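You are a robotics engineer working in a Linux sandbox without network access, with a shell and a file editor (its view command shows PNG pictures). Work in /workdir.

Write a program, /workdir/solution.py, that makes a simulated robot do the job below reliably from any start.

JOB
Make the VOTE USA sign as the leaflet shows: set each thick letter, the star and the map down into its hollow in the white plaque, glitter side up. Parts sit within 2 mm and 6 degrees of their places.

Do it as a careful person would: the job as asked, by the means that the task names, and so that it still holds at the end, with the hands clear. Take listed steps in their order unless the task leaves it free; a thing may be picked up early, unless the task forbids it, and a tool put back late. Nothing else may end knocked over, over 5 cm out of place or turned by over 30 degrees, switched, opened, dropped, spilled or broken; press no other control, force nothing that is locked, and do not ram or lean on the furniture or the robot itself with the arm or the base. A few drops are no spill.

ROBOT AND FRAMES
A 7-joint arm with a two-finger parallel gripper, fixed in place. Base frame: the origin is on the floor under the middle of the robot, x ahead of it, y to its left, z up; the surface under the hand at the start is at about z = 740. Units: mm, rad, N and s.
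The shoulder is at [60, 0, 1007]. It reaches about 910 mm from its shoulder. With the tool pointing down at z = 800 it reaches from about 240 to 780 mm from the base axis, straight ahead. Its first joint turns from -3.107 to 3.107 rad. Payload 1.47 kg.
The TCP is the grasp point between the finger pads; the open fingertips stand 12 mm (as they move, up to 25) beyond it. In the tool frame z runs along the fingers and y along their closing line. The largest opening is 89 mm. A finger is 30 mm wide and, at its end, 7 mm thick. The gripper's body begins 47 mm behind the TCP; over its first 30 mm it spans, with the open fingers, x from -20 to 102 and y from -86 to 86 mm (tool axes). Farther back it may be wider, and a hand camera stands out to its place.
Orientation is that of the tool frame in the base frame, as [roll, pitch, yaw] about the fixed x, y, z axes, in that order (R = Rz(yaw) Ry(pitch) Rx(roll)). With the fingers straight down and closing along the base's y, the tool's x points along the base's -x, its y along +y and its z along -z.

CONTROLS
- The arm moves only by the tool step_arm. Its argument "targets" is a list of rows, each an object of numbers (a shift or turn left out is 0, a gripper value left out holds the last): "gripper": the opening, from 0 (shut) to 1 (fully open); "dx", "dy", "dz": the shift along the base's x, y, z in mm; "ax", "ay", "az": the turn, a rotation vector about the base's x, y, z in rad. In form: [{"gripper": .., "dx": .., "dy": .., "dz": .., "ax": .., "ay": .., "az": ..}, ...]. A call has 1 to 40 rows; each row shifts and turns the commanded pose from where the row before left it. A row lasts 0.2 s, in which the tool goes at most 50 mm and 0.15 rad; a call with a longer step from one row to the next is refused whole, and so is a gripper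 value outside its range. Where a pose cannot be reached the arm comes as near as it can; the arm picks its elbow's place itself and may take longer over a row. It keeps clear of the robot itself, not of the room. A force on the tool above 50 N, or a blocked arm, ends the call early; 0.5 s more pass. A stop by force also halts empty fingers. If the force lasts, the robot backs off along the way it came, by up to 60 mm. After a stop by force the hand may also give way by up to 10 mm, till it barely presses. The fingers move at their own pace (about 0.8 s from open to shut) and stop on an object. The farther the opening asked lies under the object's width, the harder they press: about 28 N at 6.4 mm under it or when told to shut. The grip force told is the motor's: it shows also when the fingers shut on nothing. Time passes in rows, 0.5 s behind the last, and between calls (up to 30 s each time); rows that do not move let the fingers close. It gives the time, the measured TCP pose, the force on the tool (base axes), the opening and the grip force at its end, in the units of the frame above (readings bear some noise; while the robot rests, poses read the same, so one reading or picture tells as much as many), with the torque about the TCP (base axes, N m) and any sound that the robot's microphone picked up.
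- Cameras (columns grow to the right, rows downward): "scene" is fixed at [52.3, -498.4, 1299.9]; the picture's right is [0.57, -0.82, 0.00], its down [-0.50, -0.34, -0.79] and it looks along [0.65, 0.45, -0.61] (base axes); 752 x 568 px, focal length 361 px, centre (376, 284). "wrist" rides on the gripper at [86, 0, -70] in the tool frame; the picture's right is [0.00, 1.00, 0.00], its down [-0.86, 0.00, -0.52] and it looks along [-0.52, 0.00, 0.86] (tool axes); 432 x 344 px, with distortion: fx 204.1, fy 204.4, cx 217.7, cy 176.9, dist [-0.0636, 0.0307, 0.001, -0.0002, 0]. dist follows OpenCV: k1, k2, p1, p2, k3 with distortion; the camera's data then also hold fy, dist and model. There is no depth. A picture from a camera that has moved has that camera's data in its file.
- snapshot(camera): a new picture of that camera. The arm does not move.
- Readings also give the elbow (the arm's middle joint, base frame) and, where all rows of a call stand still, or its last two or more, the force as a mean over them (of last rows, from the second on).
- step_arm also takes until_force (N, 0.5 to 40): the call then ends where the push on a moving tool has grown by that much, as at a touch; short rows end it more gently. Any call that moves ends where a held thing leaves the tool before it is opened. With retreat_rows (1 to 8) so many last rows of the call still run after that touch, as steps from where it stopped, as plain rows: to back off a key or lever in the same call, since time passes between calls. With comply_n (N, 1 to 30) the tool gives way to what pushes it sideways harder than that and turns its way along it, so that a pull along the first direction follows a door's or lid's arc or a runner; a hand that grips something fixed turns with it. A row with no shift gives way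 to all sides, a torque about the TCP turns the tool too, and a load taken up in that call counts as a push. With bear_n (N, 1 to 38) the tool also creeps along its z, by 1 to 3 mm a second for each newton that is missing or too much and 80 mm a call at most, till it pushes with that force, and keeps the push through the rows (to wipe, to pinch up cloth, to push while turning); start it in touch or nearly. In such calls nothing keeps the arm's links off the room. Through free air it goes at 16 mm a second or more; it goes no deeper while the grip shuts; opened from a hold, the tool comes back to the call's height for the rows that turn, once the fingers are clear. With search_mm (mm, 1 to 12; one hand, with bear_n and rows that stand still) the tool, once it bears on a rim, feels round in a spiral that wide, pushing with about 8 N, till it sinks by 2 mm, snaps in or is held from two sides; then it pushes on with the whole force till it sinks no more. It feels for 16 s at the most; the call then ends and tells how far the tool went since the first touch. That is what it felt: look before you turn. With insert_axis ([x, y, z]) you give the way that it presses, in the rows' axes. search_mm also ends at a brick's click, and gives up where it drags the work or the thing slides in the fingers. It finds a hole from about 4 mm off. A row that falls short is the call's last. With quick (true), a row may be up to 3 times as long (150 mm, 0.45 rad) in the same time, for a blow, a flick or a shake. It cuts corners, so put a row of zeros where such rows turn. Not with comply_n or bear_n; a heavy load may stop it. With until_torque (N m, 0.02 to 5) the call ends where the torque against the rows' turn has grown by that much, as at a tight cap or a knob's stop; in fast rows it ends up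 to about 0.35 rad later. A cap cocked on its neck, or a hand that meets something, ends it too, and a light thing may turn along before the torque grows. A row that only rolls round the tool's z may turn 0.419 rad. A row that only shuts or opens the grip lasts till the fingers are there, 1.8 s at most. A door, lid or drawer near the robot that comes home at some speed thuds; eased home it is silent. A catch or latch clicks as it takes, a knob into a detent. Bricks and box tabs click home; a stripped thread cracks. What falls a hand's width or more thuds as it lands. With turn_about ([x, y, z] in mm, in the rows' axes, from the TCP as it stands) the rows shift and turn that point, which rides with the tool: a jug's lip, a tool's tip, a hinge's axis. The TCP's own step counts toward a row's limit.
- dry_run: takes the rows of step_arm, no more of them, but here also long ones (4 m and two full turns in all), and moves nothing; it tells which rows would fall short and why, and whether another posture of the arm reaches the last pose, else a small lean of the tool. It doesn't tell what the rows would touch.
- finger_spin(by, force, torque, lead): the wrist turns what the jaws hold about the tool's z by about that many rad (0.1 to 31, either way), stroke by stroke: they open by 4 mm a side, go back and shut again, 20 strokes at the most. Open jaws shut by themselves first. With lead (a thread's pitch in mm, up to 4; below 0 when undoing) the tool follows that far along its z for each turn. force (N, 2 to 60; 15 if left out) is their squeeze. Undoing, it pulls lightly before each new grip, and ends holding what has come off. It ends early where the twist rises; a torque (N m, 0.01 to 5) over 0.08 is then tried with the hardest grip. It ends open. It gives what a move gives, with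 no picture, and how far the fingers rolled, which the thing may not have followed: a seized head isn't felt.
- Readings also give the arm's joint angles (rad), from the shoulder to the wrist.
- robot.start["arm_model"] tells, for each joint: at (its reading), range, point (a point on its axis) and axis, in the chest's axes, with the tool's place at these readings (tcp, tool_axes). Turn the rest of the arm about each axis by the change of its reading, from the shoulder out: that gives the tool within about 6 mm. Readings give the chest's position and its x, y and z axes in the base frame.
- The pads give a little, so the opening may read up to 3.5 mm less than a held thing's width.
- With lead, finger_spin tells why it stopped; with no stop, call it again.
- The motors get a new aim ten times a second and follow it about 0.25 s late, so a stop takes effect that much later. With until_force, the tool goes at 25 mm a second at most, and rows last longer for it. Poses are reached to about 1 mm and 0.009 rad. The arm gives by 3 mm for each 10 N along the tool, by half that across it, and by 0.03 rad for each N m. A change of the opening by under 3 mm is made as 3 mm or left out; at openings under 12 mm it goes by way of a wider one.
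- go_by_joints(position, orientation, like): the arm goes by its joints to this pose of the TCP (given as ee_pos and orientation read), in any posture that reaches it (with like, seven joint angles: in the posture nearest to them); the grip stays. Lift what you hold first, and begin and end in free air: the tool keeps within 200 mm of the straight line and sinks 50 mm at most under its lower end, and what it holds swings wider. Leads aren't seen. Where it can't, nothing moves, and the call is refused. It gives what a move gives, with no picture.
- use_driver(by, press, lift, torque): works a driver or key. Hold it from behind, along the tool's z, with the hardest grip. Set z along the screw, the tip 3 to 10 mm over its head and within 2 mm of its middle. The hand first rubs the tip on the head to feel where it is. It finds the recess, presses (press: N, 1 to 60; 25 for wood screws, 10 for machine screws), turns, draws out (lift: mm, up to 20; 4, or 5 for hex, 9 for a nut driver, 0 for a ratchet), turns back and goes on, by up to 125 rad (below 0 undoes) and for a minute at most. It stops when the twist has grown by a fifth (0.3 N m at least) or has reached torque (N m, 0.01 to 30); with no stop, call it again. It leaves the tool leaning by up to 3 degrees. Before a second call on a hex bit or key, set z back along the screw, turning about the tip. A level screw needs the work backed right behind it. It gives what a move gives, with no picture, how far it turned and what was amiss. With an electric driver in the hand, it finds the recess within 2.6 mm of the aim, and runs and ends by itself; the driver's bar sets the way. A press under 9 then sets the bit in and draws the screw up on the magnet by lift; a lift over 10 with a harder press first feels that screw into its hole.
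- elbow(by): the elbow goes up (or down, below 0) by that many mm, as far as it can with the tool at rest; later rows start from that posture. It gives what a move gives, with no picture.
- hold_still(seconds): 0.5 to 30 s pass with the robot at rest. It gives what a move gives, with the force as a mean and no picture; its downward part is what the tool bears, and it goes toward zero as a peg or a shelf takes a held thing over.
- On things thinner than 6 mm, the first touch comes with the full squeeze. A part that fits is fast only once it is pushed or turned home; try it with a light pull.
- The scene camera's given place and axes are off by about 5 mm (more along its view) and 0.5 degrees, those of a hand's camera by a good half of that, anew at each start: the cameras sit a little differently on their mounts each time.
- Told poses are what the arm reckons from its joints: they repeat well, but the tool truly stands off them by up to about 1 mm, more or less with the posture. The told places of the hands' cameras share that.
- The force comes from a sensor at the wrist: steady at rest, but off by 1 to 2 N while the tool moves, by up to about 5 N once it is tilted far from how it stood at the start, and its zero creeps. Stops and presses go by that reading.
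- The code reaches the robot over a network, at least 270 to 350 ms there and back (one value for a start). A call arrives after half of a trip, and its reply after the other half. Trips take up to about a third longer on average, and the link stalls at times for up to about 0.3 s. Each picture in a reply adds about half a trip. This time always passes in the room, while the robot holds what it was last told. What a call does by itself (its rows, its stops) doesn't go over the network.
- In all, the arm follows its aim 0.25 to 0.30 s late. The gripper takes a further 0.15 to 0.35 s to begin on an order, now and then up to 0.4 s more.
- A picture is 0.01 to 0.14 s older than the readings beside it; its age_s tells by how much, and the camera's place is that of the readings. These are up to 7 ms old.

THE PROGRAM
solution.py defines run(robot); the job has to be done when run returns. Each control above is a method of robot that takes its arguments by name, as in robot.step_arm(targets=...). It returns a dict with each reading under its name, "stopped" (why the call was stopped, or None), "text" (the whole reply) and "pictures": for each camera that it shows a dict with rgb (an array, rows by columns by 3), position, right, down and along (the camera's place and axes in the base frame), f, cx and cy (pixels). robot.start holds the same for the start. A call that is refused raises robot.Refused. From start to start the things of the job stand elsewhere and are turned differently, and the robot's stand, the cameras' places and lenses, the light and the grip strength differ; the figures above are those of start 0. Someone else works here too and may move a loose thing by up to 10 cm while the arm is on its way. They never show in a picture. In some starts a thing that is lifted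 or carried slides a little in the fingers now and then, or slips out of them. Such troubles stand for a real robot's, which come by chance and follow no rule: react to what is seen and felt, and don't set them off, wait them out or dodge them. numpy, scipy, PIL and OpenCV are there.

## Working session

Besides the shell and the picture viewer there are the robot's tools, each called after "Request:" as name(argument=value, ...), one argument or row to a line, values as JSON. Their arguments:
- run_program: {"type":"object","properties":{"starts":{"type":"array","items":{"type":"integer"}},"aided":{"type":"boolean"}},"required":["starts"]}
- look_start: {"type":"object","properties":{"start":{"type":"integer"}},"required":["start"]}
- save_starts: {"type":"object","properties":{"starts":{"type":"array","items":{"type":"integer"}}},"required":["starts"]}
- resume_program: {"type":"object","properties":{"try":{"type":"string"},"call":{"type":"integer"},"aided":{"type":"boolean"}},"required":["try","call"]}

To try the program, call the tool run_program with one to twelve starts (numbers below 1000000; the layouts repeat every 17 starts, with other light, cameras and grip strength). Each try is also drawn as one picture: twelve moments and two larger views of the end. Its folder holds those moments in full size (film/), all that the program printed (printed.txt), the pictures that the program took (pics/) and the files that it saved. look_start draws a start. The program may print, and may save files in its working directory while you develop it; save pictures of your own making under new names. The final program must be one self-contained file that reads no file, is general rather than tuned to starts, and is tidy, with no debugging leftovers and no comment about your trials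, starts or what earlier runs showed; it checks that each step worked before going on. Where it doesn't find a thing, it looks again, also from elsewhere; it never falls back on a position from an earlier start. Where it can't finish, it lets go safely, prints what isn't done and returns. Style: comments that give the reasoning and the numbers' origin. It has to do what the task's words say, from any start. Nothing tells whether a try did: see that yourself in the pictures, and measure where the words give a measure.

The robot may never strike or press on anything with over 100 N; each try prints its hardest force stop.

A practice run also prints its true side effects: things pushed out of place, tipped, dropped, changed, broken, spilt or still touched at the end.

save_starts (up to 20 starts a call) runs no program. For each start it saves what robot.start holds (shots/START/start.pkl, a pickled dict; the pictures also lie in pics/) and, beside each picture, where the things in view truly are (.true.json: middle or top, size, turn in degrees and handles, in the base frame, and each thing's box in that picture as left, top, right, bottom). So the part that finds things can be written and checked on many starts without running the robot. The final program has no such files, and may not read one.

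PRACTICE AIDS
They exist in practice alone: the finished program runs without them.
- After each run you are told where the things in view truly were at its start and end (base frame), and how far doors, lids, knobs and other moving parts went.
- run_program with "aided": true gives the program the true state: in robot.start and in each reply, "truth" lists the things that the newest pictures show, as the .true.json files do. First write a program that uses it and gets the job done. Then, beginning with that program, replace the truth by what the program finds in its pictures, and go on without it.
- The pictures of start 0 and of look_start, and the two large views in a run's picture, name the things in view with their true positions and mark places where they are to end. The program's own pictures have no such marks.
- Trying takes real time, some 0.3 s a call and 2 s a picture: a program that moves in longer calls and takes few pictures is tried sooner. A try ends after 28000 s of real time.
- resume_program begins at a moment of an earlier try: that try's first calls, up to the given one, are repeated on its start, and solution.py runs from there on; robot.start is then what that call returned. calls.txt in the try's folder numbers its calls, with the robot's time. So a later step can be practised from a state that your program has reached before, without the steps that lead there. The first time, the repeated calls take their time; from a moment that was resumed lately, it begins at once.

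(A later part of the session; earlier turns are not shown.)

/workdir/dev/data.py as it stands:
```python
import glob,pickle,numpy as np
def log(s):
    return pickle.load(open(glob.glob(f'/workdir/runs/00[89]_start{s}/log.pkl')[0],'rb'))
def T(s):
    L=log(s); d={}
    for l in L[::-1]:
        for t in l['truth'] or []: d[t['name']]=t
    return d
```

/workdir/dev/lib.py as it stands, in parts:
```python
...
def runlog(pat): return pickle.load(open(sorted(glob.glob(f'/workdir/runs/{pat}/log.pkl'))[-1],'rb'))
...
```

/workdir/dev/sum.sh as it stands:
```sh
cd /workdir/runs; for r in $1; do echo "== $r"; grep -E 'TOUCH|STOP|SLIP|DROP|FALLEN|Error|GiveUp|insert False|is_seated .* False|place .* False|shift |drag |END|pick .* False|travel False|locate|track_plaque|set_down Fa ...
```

Request:
run_program(
  starts=[560,561,562,563,564,565,566,567,568,569,570,571],
)

```text
start 560: the program ran to its end; ended at 1168 s after 684 calls; force stops 0; side effects: none; picture: runs/052_start560/film.png
truly, at the start (base frame, mm): sign plaque middle [349.0, 386.0, 749.0], turned -64.0 degrees; thick v letter middle [546.0, 72.0, 748.0], turned 118.0 degrees; thick o letter middle [687.0, 182.0, 748.0], turned 112.0 degrees; thick t letter middle [425.0, 167.0, 748.0], turned -95.0 degrees; thick e letter middle [750.0, 281.0, 748.0], turned -57.0 degrees; thick u letter middle [466.0, 114.0, 748.0], turned 178.0 degrees; thick s letter middle [575.0, 217.0, 748.0], turned 26.0 degrees; thick a letter middle [634.0, 137.0, 748.0], turned 144.0 degrees; thick red star middle [517.0, 7.0, 748.0], turned 124.0 degrees; thick glitter map inlay middle [481.0, 238.0, 748.0], turned 56.0 degrees; door middle [192.0, -475.0, 999.0], turned to 0.0 degrees (shut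 0.0, open 100.0)
truly, at the end (base frame, mm): sign plaque middle [349.0, 386.0, 749.0], turned -64.0 degrees; thick v letter middle [335.0, 489.0, 760.0], turned -64.0 degrees; thick o letter middle [357.0, 443.0, 760.0], turned -102.0 degrees; thick t letter middle [379.0, 399.0, 760.0], turned -64.0 degrees; thick e letter middle [398.0, 361.0, 760.0], turned -64.0 degrees; thick u letter middle [278.0, 458.0, 760.0], turned -63.0 degrees; thick s letter middle [297.0, 420.0, 760.0], turned 116.0 degrees; thick a letter middle [319.0, 376.0, 760.0], turned -64.0 degrees; thick red star middle [420.0, 315.0, 760.0], turned -64.0 degrees; thick glitter map inlay middle [354.0, 304.0, 760.0], turned -64.0 degrees; sign leaflet middle [553.0, 485.0, 873.0], turned -48.0 degrees; thumb nut middle [70.0, 552.0, 746.0], turned -45.0 degrees; clamp frame middle [117.0, 668.0, 757.0], turned -43.0 degrees; frame rest middle [117.0, 668.0, 746.0], turned -45.0 degrees; thumb nut middle [-12.0, 634.0, 746.0], turned -45.0 degrees
truly, parts that move: door turns from 0 (shut) to 100 (open) degrees: 0 at the start, 0 to 0 on the way, 0 at the end
All nine parts sit in their hollows.

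start 561: the program ran to its end; ended at 906 s after 546 calls; force stops 0; side effects: none; picture: runs/052_start561/film.png
truly, at the start (base frame, mm): sign plaque middle [398.0, 310.0, 749.0], turned -52.0 degrees; thick v letter middle [659.0, -3.0, 748.0], turned -31.0 degrees; thick o letter middle [530.0, 152.0, 748.0], turned 130.0 degrees; thick t letter middle [590.0, 191.0, 748.0], turned 27.0 degrees; thick e letter middle [551.0, -65.0, 748.0], turned -162.0 degrees; thick u letter middle [783.0, 148.0, 748.0], turned -157.0 degrees; thick s letter middle [668.0, 120.0, 748.0], turned -48.0 degrees; thick a letter middle [376.0, 149.0, 748.0], turned 105.0 degrees; thick red star middle [443.0, 60.0, 748.0], turned 103.0 degrees; thick glitter map inlay middle [566.0, 54.0, 748.0], turned -50.0 degrees; sign leaflet middle [602.0, 382.0, 873.0], turned -45.0 degrees
truly, at the end (base frame, mm): sign plaque middle [398.0, 310.0, 749.0], turned -52.0 degrees; thick v letter middle [363.0, 407.0, 760.0], turned -53.0 degrees; thick o letter middle [395.0, 366.0, 760.0], turned -169.0 degrees; thick t letter middle [425.0, 328.0, 760.0], turned -52.0 degrees; thick e letter middle [451.0, 294.0, 760.0], turned -52.0 degrees; thick u letter middle [314.0, 366.0, 760.0], turned -52.0 degrees; thick s letter middle [341.0, 332.0, 760.0], turned -52.0 degrees; thick a letter middle [371.0, 294.0, 760.0], turned -53.0 degrees; thick red star middle [482.0, 252.0, 760.0], turned -124.0 degrees; thick glitter map inlay middle [420.0, 230.0, 760.0], turned -52.0 degrees; sign leaflet middle [602.0, 382.0, 873.0], turned -45.0 degrees; thumb nut middle [105.0, 446.0, 746.0], turned -45.0 degrees; clamp frame middle [152.0, 562.0, 757.0],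 turned -43.0 degrees; frame rest middle [152.0, 562.0, 746.0], turned -45.0 degrees; thumb nut middle [50.0, 473.0, 746.0], turned -45.0 degrees; thumb nut middle [23.0, 528.0, 746.0], turned -45.0 degrees
All nine parts sit in their hollows.

start 562: the program ran to its end; ended at 749 s after 421 calls; force stops 0; side effects: none; picture: runs/052_start562/film.png
truly, at the start (base frame, mm): sign plaque middle [480.0, 309.0, 749.0], turned -47.0 degrees; thick v letter middle [547.0, 81.0, 748.0], turned 54.0 degrees; thick o letter middle [657.0, -28.0, 748.0], turned -129.0 degrees; thick e letter middle [411.0, 125.0, 748.0], turned 26.0 degrees; thick u letter middle [646.0, -104.0, 748.0], turned 44.0 degrees; thick s letter middle [731.0, 15.0, 748.0], turned -61.0 degrees; thick a letter middle [482.0, 138.0, 748.0], turned 146.0 degrees; thick red star middle [796.0, 140.0, 748.0], turned 85.0 degrees; thick glitter map inlay middle [650.0, 150.0, 748.0], turned -25.0 degrees
truly, at the end (base frame, mm): sign plaque middle [480.0, 309.0, 749.0], turned -47.0 degrees; thick v letter middle [437.0, 403.0, 760.0], turned -47.0 degrees; thick o letter middle [472.0, 366.0, 760.0], turned -56.0 degrees; thick t letter middle [505.0, 330.0, 760.0], turned -46.0 degrees; thick e letter middle [534.0, 300.0, 760.0], turned -47.0 degrees; thick u letter middle [391.0, 357.0, 760.0], turned -46.0 degrees; thick s letter middle [421.0, 326.0, 760.0], turned -47.0 degrees; thick a letter middle [454.0, 291.0, 760.0], turned -46.0 degrees; thick red star middle [567.0, 259.0, 760.0], turned 170.0 degrees; thick glitter map inlay middle [509.0, 232.0, 760.0], turned -46.0 degrees; sign leaflet middle [652.0, 404.0, 873.0], turned -47.0 degrees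; thumb nut middle [176.0, 446.0, 746.0], turned -45.0 degrees; clamp frame middle [223.0, 562.0, 757.0], turned -43.0 degrees; frame rest middle [223.0, 562.0, 746.0], turned -45.0 degrees; thumb nut middle [121.0, 473.0, 746.0], turned -45.0 degrees; thumb nut middle [94.0, 528.0, 746.0], turned -45.0 degrees
All nine parts sit in their hollows.

start 563: the program ran to its end; ended at 931 s after 546 calls; force stops 0; side effects: none; picture: runs/052_start563/film.png
truly, at the start (base frame, mm): sign plaque middle [338.0, 474.0, 749.0], turned 117.0 degrees; thick v letter middle [818.0, 245.0, 748.0], turned -177.0 degrees; thick o letter middle [582.0, 44.0, 748.0], turned -161.0 degrees; thick t letter middle [747.0, 132.0, 748.0], turned -59.0 degrees; thick e letter middle [678.0, 100.0, 748.0], turned -44.0 degrees; thick u letter middle [466.0, 143.0, 748.0], turned 19.0 degrees; thick s letter middle [534.0, 288.0, 748.0], turned -17.0 degrees; thick a letter middle [396.0, 269.0, 748.0], turned 25.0 degrees; thick red star middle [660.0, 195.0, 748.0], turned 165.0 degrees; thick glitter map inlay middle [586.0, 146.0, 748.0], turned -46.0 degrees
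truly, at the end (base frame, mm): sign plaque middle [338.0, 474.0, 749.0], turned 117.0 degrees; thick v letter middle [354.0, 373.0, 760.0], turned 117.0 degrees; thick o letter middle [331.0, 418.0, 760.0], turned -44.0 degrees; thick t letter middle [309.0, 462.0, 760.0], turned 117.0 degrees; thick e letter middle [289.0, 499.0, 760.0], turned 117.0 degrees; thick u letter middle [410.0, 404.0, 760.0], turned 118.0 degrees; thick s letter middle [390.0, 442.0, 760.0], turned 116.0 degrees; thick a letter middle [368.0, 486.0, 760.0], turned 117.0 degrees; thick red star middle [266.0, 547.0, 760.0], turned 45.0 degrees; thick glitter map inlay middle [332.0, 557.0, 760.0], turned 117.0 degrees; sign leaflet middle [629.0, 499.0, 873.0], turned -45.0 degrees; thumb nut middle [141.0, 552.0, 746.0], turned -45.0 degrees; clamp frame middle [188.0, 668.0, 757.0], turned -43.0 degrees; frame rest middle [188.0, 668.0, 746.0], turned -45.0 degrees
All nine parts sit in their hollows.

start 564: the program ran to its end; ended at 749 s after 424 calls; force stops 0; side effects: none; picture: runs/052_start564/film.png
truly, at the start (base frame, mm): sign plaque middle [327.0, 485.0, 749.0], turned -49.0 degrees; thick v letter middle [679.0, 193.0, 748.0], turned -15.0 degrees; thick o letter middle [506.0, 266.0, 748.0], turned -40.0 degrees; thick t letter middle [260.0, 381.0, 748.0], turned -168.0 degrees; thick e letter middle [552.0, 123.0, 748.0], turned 128.0 degrees; thick u letter middle [549.0, 326.0, 748.0], turned 12.0 degrees; thick s letter middle [459.0, 350.0, 748.0], turned 9.0 degrees; thick a letter middle [416.0, 256.0, 748.0], turned 3.0 degrees; thick red star middle [788.0, 315.0, 748.0], turned -167.0 degrees; thick glitter map inlay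 middle [572.0, 214.0, 748.0], turned -53.0 degrees; door middle [192.0, -405.0, 999.0], turned to 0.0 degrees (shut 0.0, open 100.0)
truly, at the end (base frame, mm): sign plaque middle [327.0, 485.0, 749.0], turned -49.0 degrees; thick v letter middle [287.0, 580.0, 760.0], turned -50.0 degrees; thick o letter middle [321.0, 541.0, 760.0], turned -60.0 degrees; thick t letter middle [353.0, 504.0, 760.0], turned -50.0 degrees; thick e letter middle [380.0, 472.0, 760.0], turned -49.0 degrees; thick u letter middle [240.0, 537.0, 760.0], turned -49.0 degrees; thick s letter middle [268.0, 504.0, 760.0], turned 130.0 degrees; thick a letter middle [301.0, 466.0, 760.0], turned -50.0 degrees; thick red star middle [411.0, 434.0, 760.0], turned 23.0 degrees; thick glitter map inlay middle [353.0, 406.0, 760.0], turned -49.0 degrees; sign leaflet middle [604.0, 518.0, 873.0], turned -47.0 degrees; thumb nut middle [70.0, 623.0, 746.0], turned -45.0 degrees; clamp frame middle [117.0, 739.0, 757.0], turned -43.0 degrees
truly, parts that move: door turns from 0 (shut) to 100 (open) degrees: 0 at the start, 0 to 0 on the way, 0 at the end
All nine parts sit in their hollows.

start 565: the program ran to its end; ended at 929 s after 538 calls; force stops 0; side effects: none; picture: runs/052_start565/film.png
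truly, at the start (base frame, mm): sign plaque middle [294.0, 409.0, 749.0], turned -45.0 degrees; thick v letter middle [652.0, 171.0, 748.0], turned -132.0 degrees; thick o letter middle [364.0, 129.0, 748.0], turned -69.0 degrees; thick t letter middle [404.0, 227.0, 748.0], turned 68.0 degrees; thick e letter middle [503.0, 67.0, 748.0], turned -146.0 degrees; thick u letter middle [537.0, 233.0, 748.0], turned -34.0 degrees; thick s letter middle [169.0, 339.0, 748.0], turned -62.0 degrees; thick a letter middle [282.0, 230.0, 748.0], turned -19.0 degrees; thick red star middle [727.0, 290.0, 748.0], turned 73.0 degrees; thick glitter map inlay middle [497.0, 162.0, 748.0], turned -40.0 degrees
truly, at the end (base frame, mm): sign plaque middle [294.0, 409.0, 749.0], turned -45.0 degrees; thick v letter middle [248.0, 501.0, 760.0], turned -45.0 degrees; thick o letter middle [284.0, 465.0, 760.0], turned 159.0 degrees; thick t letter middle [318.0, 431.0, 760.0], turned -45.0 degrees; thick e letter middle [348.0, 400.0, 760.0], turned -45.0 degrees; thick u letter middle [204.0, 454.0, 760.0], turned -45.0 degrees; thick s letter middle [234.0, 423.0, 760.0], turned -45.0 degrees; thick a letter middle [269.0, 390.0, 760.0], turned -45.0 degrees; thick red star middle [384.0, 365.0, 760.0], turned -45.0 degrees; thick glitter map inlay middle [326.0, 333.0, 760.0], turned -45.0 degrees; sign leaflet middle [432.0, 531.0, 873.0], turned -46.0 degrees; thumb nut middle [-1.0, 552.0, 746.0], turned -45.0 degrees; clamp frame middle [46.0, 668.0, 757.0], turned -43.0 degrees; frame rest middle [46.0, 668.0, 746.0], turned -45.0 degrees; thumb nut middle [-56.0, 579.0, 746.0], turned -45.0 degrees; thumb nut middle [-83.0, 634.0, 746.0], turned -45.0 degrees
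All nine parts sit in their hollows.

start 566: the program ran to its end; ended at 769 s after 448 calls; force stops 0; side effects: none; picture: runs/052_start566/film.png
truly, at the start (base frame, mm): sign plaque middle [178.0, 378.0, 749.0], turned -53.0 degrees; thick v letter middle [553.0, 123.0, 748.0], turned -68.0 degrees; thick o letter middle [470.0, 169.0, 748.0], turned -128.0 degrees; thick t letter middle [659.0, 260.0, 748.0], turned -70.0 degrees; thick e letter middle [680.0, 343.0, 748.0], turned -150.0 degrees; thick u letter middle [386.0, 326.0, 748.0], turned 37.0 degrees; thick s letter middle [641.0, 176.0, 748.0], turned -139.0 degrees; thick a letter middle [431.0, 284.0, 748.0], turned -132.0 degrees; thick red star middle [443.0, 81.0, 748.0], turned -117.0 degrees; thick glitter map inlay middle [386.0, 199.0, 748.0], turned -40.0 degrees
truly, at the end (base frame, mm): sign plaque middle [178.0, 378.0, 749.0], turned -53.0 degrees; thick v letter middle [145.0, 476.0, 760.0], turned -53.0 degrees; thick o letter middle [176.0, 435.0, 760.0], turned -151.0 degrees; thick t letter middle [205.0, 396.0, 760.0], turned -53.0 degrees; thick e letter middle [231.0, 362.0, 760.0], turned -53.0 degrees; thick u letter middle [95.0, 435.0, 760.0], turned -53.0 degrees; thick s letter middle [121.0, 401.0, 760.0], turned -54.0 degrees; thick a letter middle [151.0, 362.0, 760.0], turned -52.0 degrees; thick red star middle [262.0, 319.0, 760.0], turned -125.0 degrees; thick glitter map inlay middle [199.0, 298.0, 760.0], turned -53.0 degrees; thumb nut middle [-1.0, 552.0, 746.0], turned -45.0 degrees; thumb nut middle [-56.0, 579.0, 746.0], turned -45.0 degrees; clamp frame middle [46.0, 668.0, 757.0], turned -43.0 degrees; frame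 rest middle [46.0, 668.0, 746.0], turned -45.0 degrees; sign leaflet middle [447.0, 509.0, 873.0], turned -44.0 degrees; thumb nut middle [-83.0, 634.0, 746.0], turned -45.0 degrees
All nine parts sit in their hollows.

start 567: the program ran to its end; ended at 1002 s after 575 calls; force stops 0; side effects: none; picture: runs/052_start567/film.png
truly, at the start (base frame, mm): sign plaque middle [413.0, 354.0, 749.0], turned 37.0 degrees; thick v letter middle [534.0, 233.0, 748.0], turned -107.0 degrees; thick o letter middle [728.0, 18.0, 748.0], turned -73.0 degrees; thick t letter middle [615.0, 166.0, 748.0], turned -148.0 degrees; thick e letter middle [589.0, 87.0, 748.0], turned 10.0 degrees; thick u letter middle [596.0, 272.0, 748.0], turned 161.0 degrees; thick s letter middle [839.0, 165.0, 748.0], turned 125.0 degrees; thick a letter middle [464.0, 153.0, 748.0], turned 164.0 degrees; thick red star middle [769.0, 143.0, 748.0], turned -50.0 degrees; thick glitter map inlay middle [686.0, 127.0, 748.0], turned -56.0 degrees; sign leaflet middle [708.0, 418.0, 873.0], turned -45.0 degrees; thumb nut middle [212.0, 481.0, 746.0], turned -45.0 degrees
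truly, at the end (base frame, mm): sign plaque middle [413.0, 354.0, 749.0], turned 37.0 degrees; thick v letter middle [316.0, 321.0, 760.0], turned 37.0 degrees; thick o letter middle [357.0, 351.0, 760.0], turned -155.0 degrees; thick t letter middle [396.0, 381.0, 760.0], turned 37.0 degrees; thick e letter middle [429.0, 406.0, 760.0], turned 37.0 degrees; thick u letter middle [356.0, 271.0, 760.0], turned 37.0 degrees; thick s letter middle [390.0, 297.0, 760.0], turned 37.0 degrees; thick a letter middle [429.0, 326.0, 760.0], turned 37.0 degrees; thick red star middle [472.0, 437.0, 760.0], turned -35.0 degrees; thick glitter map inlay middle [494.0, 375.0, 760.0], turned 37.0 degrees; thumb nut middle [212.0, 481.0, 746.0], turned -45.0 degrees; thumb nut middle [156.0, 508.0, 746.0], turned -45.0 degrees; clamp frame middle [258.0, 597.0, 757.0], turned -43.0 degrees; frame rest middle [258.0, 597.0, 746.0], turned -45.0 degrees; thumb nut middle [130.0, 564.0, 746.0], turned -45.0 degrees; sign leaflet middle [708.0, 418.0, 873.0], turned -45.0 degrees
All nine parts sit in their hollows.

start 568: the program ran to its end; ended at 731 s after 416 calls; force stops 0; side effects: none; picture: runs/052_start568/film.png
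truly, at the start (base frame, mm): sign plaque middle [387.0, 344.0, 749.0], turned -45.0 degrees; thick v letter middle [630.0, -45.0, 748.0], turned 49.0 degrees; thick o letter middle [500.0, 6.0, 748.0], turned -70.0 degrees; thick t letter middle [615.0, 141.0, 748.0], turned 34.0 degrees; thick e letter middle [563.0, -70.0, 748.0], turned -70.0 degrees; thick u letter middle [804.0, 148.0, 748.0], turned 6.0 degrees; thick s letter middle [376.0, 132.0, 748.0], turned -25.0 degrees; thick a letter middle [525.0, 203.0, 748.0], turned -36.0 degrees; thick red star middle [656.0, 16.0, 748.0], turned 136.0 degrees; thick glitter map inlay middle [569.0, 60.0, 748.0], turned -53.0 degrees; clamp frame middle [152.0, 562.0, 757.0], turned -43.0 degrees; frame rest middle [152.0, 562.0, 746.0], turned -45.0 degrees; sign leaflet middle [602.0, 382.0, 873.0], turned -45.0 degrees
truly, at the end (base frame, mm): sign plaque middle [387.0, 344.0, 749.0], turned -45.0 degrees; thick v letter middle [341.0, 436.0, 760.0], turned -45.0 degrees; thick o letter middle [376.0, 400.0, 760.0], turned 35.0 degrees; thick t letter middle [411.0, 364.0, 760.0], turned -45.0 degrees; thick e letter middle [441.0, 335.0, 760.0], turned -45.0 degrees; thick u letter middle [296.0, 389.0, 760.0], turned -46.0 degrees; thick s letter middle [327.0, 358.0, 760.0], turned -45.0 degrees; thick a letter middle [362.0, 324.0, 760.0], turned -45.0 degrees; thick red star middle [477.0, 299.0, 760.0], turned -45.0 degrees; thick glitter map inlay middle [418.0, 268.0, 760.0], turned -45.0 degrees; sign leaflet middle [602.0, 382.0, 873.0], turned -45.0 degrees; thumb nut middle [105.0, 446.0, 746.0], turned -45.0 degrees; clamp frame middle [152.0, 562.0, 757.0], turned -43.0 degrees; frame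 rest middle [152.0, 562.0, 746.0], turned -45.0 degrees; thumb nut middle [50.0, 473.0, 746.0], turned -45.0 degrees; thumb nut middle [23.0, 528.0, 746.0], turned -45.0 degrees
All nine parts sit in their hollows.

start 569: the program ran to its end; ended at 711 s after 411 calls; force stops 0; side effects: none; picture: runs/052_start569/film.png
truly, at the start (base frame, mm): sign plaque middle [302.0, 364.0, 749.0], turned 141.0 degrees; thick v letter middle [649.0, 25.0, 748.0], turned 74.0 degrees; thick o letter middle [515.0, 171.0, 748.0], turned -22.0 degrees; thick t letter middle [722.0, 91.0, 748.0], turned 131.0 degrees; thick e letter middle [580.0, -37.0, 748.0], turned -41.0 degrees; thick u letter middle [653.0, 157.0, 748.0], turned 20.0 degrees; thick s letter middle [481.0, 29.0, 748.0], turned -109.0 degrees; thick a letter middle [272.0, 184.0, 748.0], turned -163.0 degrees; thick red star middle [402.0, 189.0, 748.0], turned 82.0 degrees; thick glitter map inlay middle [568.0, 72.0, 748.0], turned -138.0 degrees; thumb nut middle [105.0, 446.0, 746.0], turned -45.0 degrees; sign leaflet middle [551.0, 411.0, 873.0], turned -45.0 degrees; clamp frame middle [152.0, 562.0, 757.0], turned -43.0 degrees; frame rest middle [152.0, 562.0, 746.0], turned -45.0 degrees
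truly, at the end (base frame, mm): sign plaque middle [302.0, 364.0, 749.0], turned 141.0 degrees; thick v letter middle [358.0, 278.0, 760.0], turned 141.0 degrees; thick o letter middle [318.0, 309.0, 760.0], turned 149.0 degrees; thick t letter middle [280.0, 340.0, 760.0], turned 142.0 degrees; thick e letter middle [247.0, 367.0, 760.0], turned 141.0 degrees; thick u letter middle [396.0, 328.0, 760.0], turned 140.0 degrees; thick s letter middle [363.0, 355.0, 760.0], turned 140.0 degrees; thick a letter middle [326.0, 386.0, 760.0], turned 141.0 degrees; thick red star middle [212.0, 401.0, 760.0], turned -75.0 degrees; thick glitter map inlay middle [263.0, 437.0, 760.0], turned 141.0 degrees; sign leaflet middle [551.0, 411.0, 873.0], turned -45.0 degrees; clamp frame middle [152.0, 562.0, 757.0], turned -43.0 degrees
All nine parts sit in their hollows.

start 570: the program ran to its end; ended at 753 s after 446 calls; force stops 0; side effects: none; picture: runs/052_start570/film.png
truly, at the start (base frame, mm): sign plaque middle [463.0, 365.0, 749.0], turned -31.0 degrees; thick v letter middle [787.0, 33.0, 748.0], turned 108.0 degrees; thick o letter middle [643.0, 12.0, 748.0], turned -6.0 degrees; thick t letter middle [866.0, 123.0, 748.0], turned 27.0 degrees; thick e letter middle [575.0, 64.0, 748.0], turned -122.0 degrees; thick u letter middle [660.0, 217.0, 748.0], turned 142.0 degrees; thick s letter middle [470.0, 163.0, 748.0], turned 120.0 degrees; thick a letter middle [633.0, 149.0, 748.0], turned -101.0 degrees; thick red star middle [716.0, 91.0, 748.0], turned -129.0 degrees; thick glitter map inlay middle [757.0, 163.0, 748.0], turned -49.0 degrees; sign leaflet middle [731.0, 395.0, 873.0], turned -44.0 degrees; thumb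 nut middle [212.0, 481.0, 746.0], turned -45.0 degrees; clamp frame middle [258.0, 597.0, 757.0], turned -43.0 degrees; frame rest middle [258.0, 597.0, 746.0], turned -45.0 degrees
truly, at the end (base frame, mm): sign plaque middle [463.0, 365.0, 749.0], turned -31.0 degrees; thick v letter middle [395.0, 443.0, 760.0], turned -31.0 degrees; thick o letter middle [439.0, 417.0, 760.0], turned -7.0 degrees; thick t letter middle [481.0, 391.0, 760.0], turned -31.0 degrees; thick e letter middle [517.0, 370.0, 760.0], turned -31.0 degrees; thick u letter middle [364.0, 386.0, 760.0], turned -31.0 degrees; thick s letter middle [401.0, 364.0, 760.0], turned 148.0 degrees; thick a letter middle [443.0, 339.0, 760.0], turned -31.0 degrees; thick red star middle [561.0, 344.0, 760.0], turned -31.0 degrees; thick glitter map inlay middle [512.0, 298.0, 760.0], turned -31.0 degrees; thumb nut middle [212.0, 481.0, 746.0], turned -45.0 degrees; clamp frame middle [258.0, 597.0, 757.0], turned -43.0 degrees; frame rest middle [258.0, 597.0, 746.0], turned -45.0 degrees; thumb nut middle [156.0, 508.0, 746.0], turned -45.0 degrees; sign leaflet middle [731.0, 395.0, 873.0], turned -44.0 degrees; thumb nut middle [130.0, 564.0, 746.0], turned -45.0 degrees
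All nine parts sit in their hollows.

start 571: the program ran to its end; ended at 727 s after 401 calls; force stops 0; side effects: none; picture: runs/052_start571/film.png
truly, at the start (base frame, mm): sign plaque middle [368.0, 403.0, 749.0], turned -45.0 degrees; thick v letter middle [627.0, 88.0, 748.0], turned 129.0 degrees; thick o letter middle [370.0, 199.0, 748.0], turned -16.0 degrees; thick t letter middle [512.0, 228.0, 748.0], turned 122.0 degrees; thick e letter middle [539.0, 2.0, 748.0], turned -13.0 degrees; thick u letter middle [603.0, 202.0, 748.0], turned -151.0 degrees; thick s letter middle [482.0, 164.0, 748.0], turned 17.0 degrees; thick a letter middle [764.0, 311.0, 748.0], turned -38.0 degrees; thick red star middle [684.0, 169.0, 748.0], turned 30.0 degrees; thick glitter map inlay middle [560.0, 119.0, 748.0], turned -120.0 degrees
truly, at the end (base frame, mm): sign plaque middle [368.0, 403.0, 749.0], turned -45.0 degrees; thick v letter middle [322.0, 495.0, 760.0], turned -45.0 degrees; thick o letter middle [357.0, 459.0, 760.0], turned 59.0 degrees; thick t letter middle [392.0, 424.0, 760.0], turned -45.0 degrees; thick e letter middle [422.0, 394.0, 760.0], turned -45.0 degrees; thick u letter middle [277.0, 449.0, 760.0], turned -45.0 degrees; thick s letter middle [307.0, 418.0, 760.0], turned 135.0 degrees; thick a letter middle [342.0, 383.0, 760.0], turned -45.0 degrees; thick red star middle [458.0, 356.0, 760.0], turned -117.0 degrees; thick glitter map inlay middle [399.0, 327.0, 760.0], turned -45.0 degrees; sign leaflet middle [566.0, 488.0, 873.0], turned -45.0 degrees; thumb nut middle [70.0, 552.0, 746.0], turned -45.0 degrees; clamp frame middle [117.0, 668.0, 757.0], turned -43.0 degrees; frame rest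 middle [117.0, 668.0, 746.0], turned -45.0 degrees; thumb nut middle [15.0, 579.0, 746.0], turned -45.0 degrees
All nine parts sit in their hollows.
```

```bash
cd /workdir; sh dev/sum.sh '052_*' 30 | grep -v UNTWIST | cut -c1-200
```

```text
== 052_start560
   V:0 O:0 
     334 SLIP T go/travel/insert [412.1  233.6  810.2    1.64  -0.  ] 23.0 stopped in row 4: the held thing left the tool; the commanded pose is now the 
   [rescue T True] 
     370 SLIP T lift_to/lift/pick [416.6  193.4  810.7    1.42   0.  ] 27.7 stopped in row 4: the held thing left the tool; the commanded pose is now the
   [rescue T True] T:0 [shift E True] E:1 U:6 6 0 S:0 A:0 star:0 map:6 6 6 6 6 6 6 6 6 6 6 6 6 6 6 [insert False ] map:0 
    1167 END VOTEUSAstarmap 758.13 cpu 52.85
== 052_start561
V:0 O:0 T:8 [insert False ] T:-0 E:1 U:6 6 0 S:0 A:8 [insert False ] A:0 star:0 
     754 SLIP map go/travel/insert [482.  148.9 810.8  -0.9  -0. ] 3.6 stopped in row 7: the held thing left the tool; the commanded pose is now the meas
   [rescue map True] map:-0 
     906 END VOTEUSAstarmap 758.03 cpu 30.79
== 052_start562
   V:0 O:0 [shift T False] [drag T True] [shift T True] T:0 E:0 U:0 S:0 A:0 star:5 6 -0 map:0 
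     748 END VOTEUSAstarmap 757.83 cpu 30.88
== 052_start563
   [shift V True] V:-0 
     271 STOP lower_to/insert/attempt [-0.43  2.11  2.5   0.    0.  ] [-0.4, -0.4, 0.3] 42.8 stopped in row 8: the force on the tool changed by as much a
   O:11 [insert False ] O:0 T:1 E:0 U:-0 S:-0 A:-0 star:0 
     759 SLIP map go/travel/insert [536.8  220.   809.5   -0.28   0.01] 0.0 stopped in row 6: the held thing left the tool; the commanded pose is now the
   [rescue map True] map:-1 
     930 END VOTEUSAstarmap 757.43 cpu 33.83
== 052_start564
   [shift V True] V:0 O:0 T:-0 E:0 U:0 S:0 A:-0 [shift star False] [drag star True] star:0 map:0 
     748 END VOTEUSAstarmap 757.93 cpu 31.7
== 052_start565
   [shift V True] V:6 0 O:6 5 5 0 
     371 SLIP T go/travel/insert [332.   396.5  810.4    1.67  -0.01] 0.0 stopped in row 1: the held thing left the tool; the commanded pose is now the m
     400 FALLEN T [] (334 398 765 y276 l0 s0.79)
   [retrieve T True] [rescue T True] T:0 E:0 U:0 S:-0 A:0 star:0 map:0 
     928 END VOTEUSAstarmap 758.03 cpu 46.67
== 052_start566
V:0 O:0 T:0 E:0 U:0 S:0 
     496 SLIP A lift_to/lift/pick [430.3  284.   810.3    0.83   0.  ] 0.0 stopped in row 4: the held thing left the tool; the commanded pose is now the 
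   [rescue A True] A:0 star:0 map:1 
     769 END VOTEUSAstarmap 758.03 cpu 28.75
== 052_start567
[shift V True] V:8 [insert False ] V:0 O:0 T:0 E:1 U:0 [shift S True] S:-0 
     606 SLIP A lift_to/lift/pick [477.8  215.8  810.6    2.85  -0.  ] 29.0 stopped in row 4: the held thing left the tool; the commanded pose is now the
   [rescue A True] A:-0 star:-0 
     760 SLIP map go/travel/insert [493.   372.8  810.     0.22   0.  ] 0.0 stopped in row 7: the held thing left the tool; the commanded pose is now the
   [is_seated map False] 
     794 FALLEN map [] (490 368 760 y24 l0 s0.73)
   [retrieve map True] [rescue map True] map:1 
    1001 END VOTEUSAstarmap 758.03 cpu 152.57
== 052_start568
[shift V True] V:-0 O:0 T:1 E:6 1 U:1 S:0 A:0 star:1 map:-0 
     730 END VOTEUSAstarmap 757.23 cpu 38.45
== 052_start569
V:1 O:5 6 6 6 5 0 T:1 E:1 U:0 S:0 A:0 star:1 map:0 
     710 END VOTEUSAstarmap 757.53 cpu 30.88
== 052_start570
[shift V True] V:0 O:0 [shift T True] T:0 E:0 U:1 S:0 A:0 star:1 map:4 [insert False ] map:0 
     752 END VOTEUSAstarmap 758.13 cpu 31.97
== 052_start571
   V:-0 O:0 T:0 E:-0 U:0 S:0 [shift A False] [drag A True] A:0 star:0 map:0 
     726 END VOTEUSAstarmap 758.03 cpu 29.06
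```

```bash
cd /workdir/dev; python3 - <<'E'
from lib import *
for pat,ref in (('052_start560','051_start526'),('052_start562','051_start528')):
    for p in (pat,ref):
        L=runlog(p); r=[l['room'] for l in L if l['room']]
        print(p,r[0][0],r[0][2],r[-1][2])
E
cd ..; grep -E '#|shift|drag|STOP' runs/052_start560/notes.txt | cut -c1-130 | sed -n '1,14p'; grep -E ' E |E\b' runs/052_start560/notes.txt | grep -v recognise | cut -c1-150 | head; grep -E 'shift|drag' runs/052_start562/notes.txt | cut -c1-150; ls runs/052_start560/film
```

```text
052_start560 [556.73 -57.28  -0.79] [504.59 413.1   -0.79] [504.59 413.1   -0.79]
051_start526 [554.13 -54.75  -0.78] [502.85 413.58  -0.78] [502.85 413.58  -0.78]
052_start562 [ 660.91 -159.76   -0.78] [605.57 316.8   -0.78] [605.57 316.8   -0.78]
051_start528 [ 660.6  -161.52   -0.78] [606.41 315.59  -0.79] [606.41 315.59  -0.79]
    0 #0 spot_plaque/learn_place/work [ 348.9  -100.   1008.3    -3.14    0.  ]
   30 STOP UNTWIST [-1.12 -1.44  0.9   1.87  1.19  2.15  1.46] [ 0.89 -0.17  0.03  2.01  0.01  1.3   0.  ] [-1.    0.   -0.2   2.3
   38 #1 circle_plaque/learn_place/work [ 331.5   358.8  1042.5    -1.48    0.  ]
   42 #2 circle_plaque/learn_place/work [ 331.4   359.   1042.2    -0.47    0.  ]
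   46 #3 circle_plaque/learn_place/work [ 332.5   359.3  1042.1     0.48   -0.  ]
   50 #4 circle_plaque/learn_place/work [ 332.3   359.2  1042.      1.38    0.  ]
   55 #5 circle_plaque/learn_place/work [ 332.    359.1  1042.      2.33   -0.  ]
   59 #6 circle_plaque/learn_place/work [ 331.8   359.2  1041.9     3.33    0.  ]
   66 #7 measure_room/learn_place/work [ 322.9   361.2  1042.3     2.01    0.  ]
   68 #8 measure_room/learn_place/work [ 322.7   361.4  1042.3     2.71    0.  ]
   72 #9 measure_room/learn_place/work [ 485.9   198.1  1042.1     2.01    0.  ]
   75 #10 measure_room/learn_place/work [ 486.    198.1  1042.1     2.71    0.  ]
  104 #11 refine_camera/learn_place/work [323.9  442.3  850.4   -0.46  -0.  ]
  106 #12 refine_camera/learn_place/work [376.7  334.9  850.7   -0.68  -0.  ]
  458    setting_grip E None
  458    shifting_grip E (array([750.32, 275.51, 770.21,  -1.61,  -0.35]), np.float64(48.58355273827014))
  471    fit pick E [-5.39 -0.48 36.14] -2.11 0.9
  480    fit pick E [-6.4  -0.22 35.87] -2.11 0.89
  485    pick E True
  502    shift E True
  507    setting_grip E (array([394.47, 184.14, 771.51,  -2.1 ,   0.  ]), np.float64(40.0), np.float64(0.0))
  517    fit pick E [  -1.18    0.42 -179.81] -2.15 0.96
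  526    fit pick E [  -0.42    0.42 -179.75] -2.15 0.92
  531    pick E True
  274    shifting_grip T None
  274    shift T False
  274    dragging_way T (array([867.24, 184.17, 782.95,   0.88,   0.87]), array([ -3.3 , -39.86]))
  288 STOP lower_to/drag/make_room [0.49 0.78 6.05 0.   0.  ] [-0.2, 0.0, 1.2] 0.0 stopped in row 21: the force on the tool changed by as much as was 
  292   dragmove [-0.02  1.95  2.1   0.    0.  ] [-0.3, 1.2, 3.6]
  293    drag T True
  298    shifting_grip T (array([864.96, 149.48, 770.2 ,   0.89,   0.87]), np.float64(40.0))
  303 #33 pick/shift/make_room [864.   151.2  809.8    0.89   0.86]
  310 #34 pick/shift/make_room [864.2  149.4  770.3    0.89   0.86]
  332    shift T True
00_0s.png
01_44s.png
02_93s.png
03_132s.png
04_191s.png
05_266s.png
06_411s.png
07_566s.png
08_702s.png
09_821s.png
10_1012s.png
11_1168s.png
```

View /workdir/runs/052_start562/film.png

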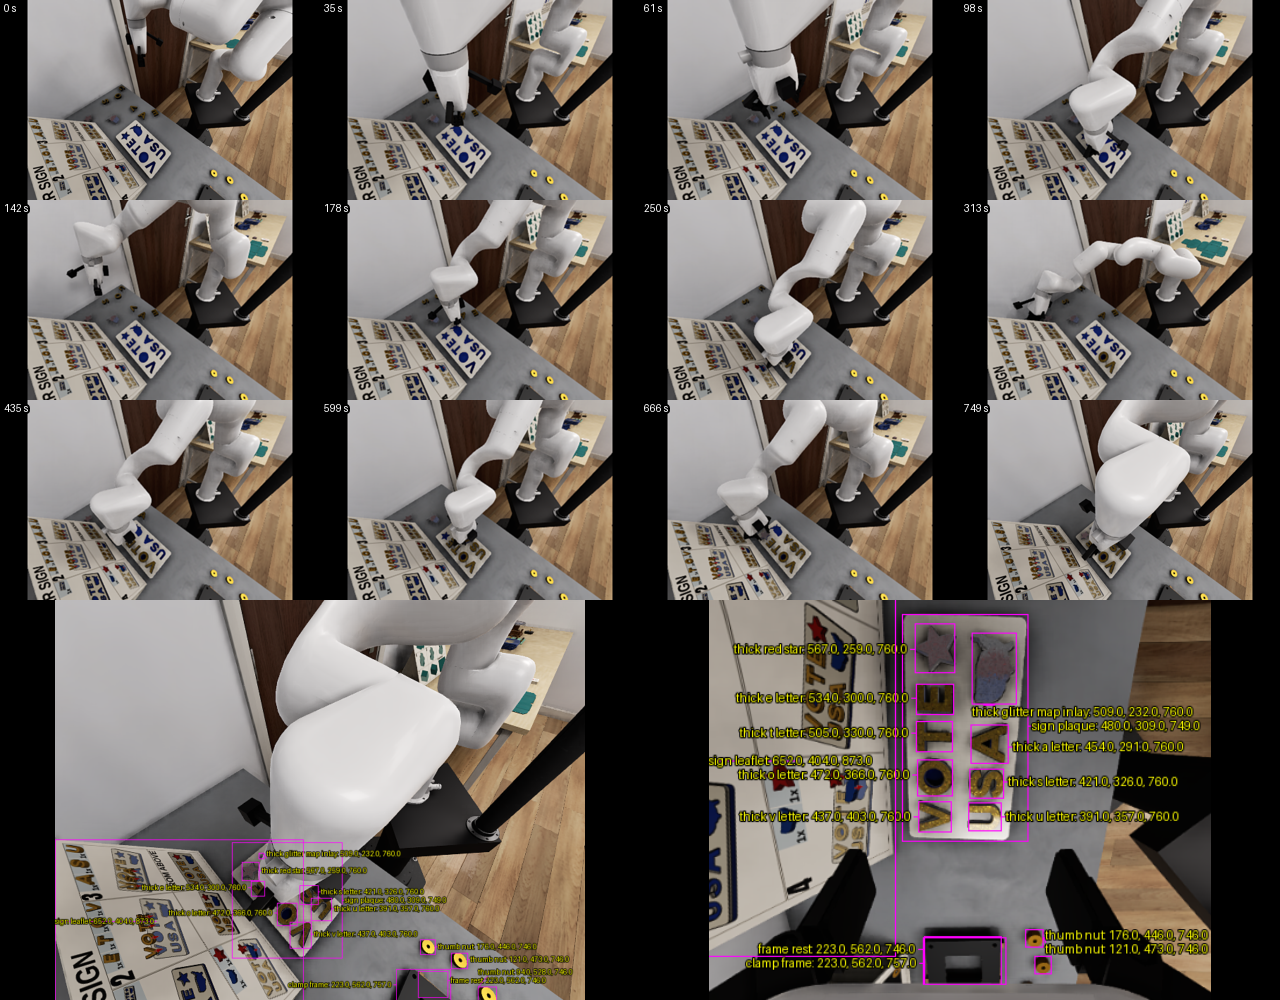

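```bash
cd /workdir; sed -n '/^ *29[0-9] /,/^ *36[0-9] /p' runs/052_start562/notes.txt | cut -c1-140 | head -20; awk '$2>305 && $2<340' runs/052_start562/calls.txt | tr '\n' ';'; echo; awk '$2>455 && $2<505' runs/052_start560/calls.txt | tr '\n' ';'; echo; cd dev; cat kin.py | head -40; python3 - <<'E'
import cv2,glob,numpy as np
fs=sorted(glob.glob('/workdir/runs/052_start560/film/*.png'))[5:8]+sorted(glob.glob('/workdir/runs/052_start562/film/*.png'))[6:9]
ims=[cv2.resize(cv2.imread(f),(500,378)) for f in fs]
for im,f in zip(ims,fs): cv2.putText(im,f.split('/')[-1],(5,20),0,0.7,(0,255,0),2)
cv2.imwrite('/tmp/lf.png',np.vstack([np.hstack(ims[:3]),np.hstack(ims[3:])]))
E
```

```text
  292   dragmove [-0.02  1.95  2.1   0.    0.  ] [-0.3, 1.2, 3.6]
  293    drag T True
  298 #32 look_down/locate/attempt [810.6  118.9  809.4    0.52   0.25]
  298    recognise (2, 'T0.97 E0.43 U0.56 S0.30 A0.43 star0.30 map0.25')
  298    setting_grip T None
  298    shifting_grip T (array([864.96, 149.48, 770.2 ,   0.89,   0.87]), np.float64(40.0))
  303 #33 pick/shift/make_room [864.   151.2  809.8    0.89   0.86]
  303    fit pick T [ 5.91 -1.69  0.24] -2.07 0.88
  310 #34 pick/shift/make_room [864.2  149.4  770.3    0.89   0.86]
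  310    fit pick T [ 6.83 -0.62  0.88] -2.07 0.84
  314    pick T True
  332    set_down True
  332    shift T True
  336 #35 look_down/locate/attempt [424.2  148.9  809.7    2.09   0.25]
  336    recognise (0, 'T0.97 E0.40 U0.58 S0.33 A0.40 map0.25')
  336    setting_grip T (array([391.29, 205.77, 771.21,   2.1 ,   0.  ]), np.float64(40.0), np.float64(0.0))
  341 #36 pick/attempt/place [391.5 205.8 809.7   2.1  -0. ]
  341    fit pick T [ 0.15  0.29 -0.34] -2.21 0.94
  346 #37 pick/attempt/place [391.2  205.2  771.2    2.1   -0.01]
  346    fit pick T [ 0.94 -0.52 -0.47] -2.21 0.83
167 305.4 s step_arm;168 306.7 s step_arm;169 309.9 s step_arm;170 310.3 s snapshot;171 312.7 s step_arm;172 314.4 s step_arm;173 317.4 s step_arm;174 318.7 s elbow;175 323.0 s step_arm;176 324.3 s step_arm;177 328.6 s step_arm;178 330.3 s step_arm;179 331.9 s step_arm;180 334.1 s step_arm;181 335.8 s step_arm;182 336.2 s snapshot;183 339.1 s step_arm;
252 456.1 s elbow;253 458.5 s step_arm;254 458.8 s snapshot;255 462.1 s step_arm;256 464.4 s step_arm;257 466.7 s step_arm;258 469.0 s step_arm;259 471.4 s step_arm;260 471.8 s snapshot;261 473.4 s step_arm;262 474.7 s step_arm;263 475.9 s step_arm;264 477.2 s step_arm;265 480.5 s step_arm;266 480.8 s snapshot;267 483.2 s step_arm;268 484.8 s step_arm;269 487.3 s step_arm;270 489.6 s step_arm;271 491.5 s step_arm;272 493.4 s step_arm;273 494.7 s step_arm;274 498.9 s step_arm;275 500.4 s step_arm;276 502.1 s step_arm;277 504.5 s step_arm;
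from lib import *
M=pickle.load(open('/workdir/shots/0/start.pkl','rb'))['arm_model']
def fk(q):
    R=np.eye(3); t=np.zeros(3); pts=[]; axs=[]
    for a,p,at,x in zip(M['axis'],M['point'],M['at'],q):
        a=np.array(a);p=np.array(p); pts.append(R@p+t+[0,0,1007]); axs.append(R@a)
        Q=Rotation.from_rotvec(a/np.linalg.norm(a)*(x-at)).as_matrix()
        t=R@(p-Q@p)+t; R=R@Q
    return np.array(pts),np.array(axs),R@M['tcp']+t+[0,0,1007]
if __name__=='__main__':
    L=runlog('015_start20'); r=job_at(L[22]).room
    pts,axs,tcp=fk([-0.105, 0.824, 0.583, 1.436, -0.466, 1.031, -2.091])
    print(tcp,local(pts[3:],r.table),turned(axs[3:],-r.table[2]))
    # closest approaches in runs
    for d in sorted(glob.glob('/workdir/runs/01[135]_*')):
        L=runlog(d.split('/')[-1]); o=[]
        for l in L:
            if l['room']:
                r=Room(*l['room']); pts,axs,_=fk(l['r']['joint angles']); o.append((r.gap(pts[5]),turned(axs[5],-r.table[2])[0],l['r']['joint angles'][4],l['r']['time']))
        print(d[-11:],np.array(sorted(o)[:3]).round(2).tolist())
```

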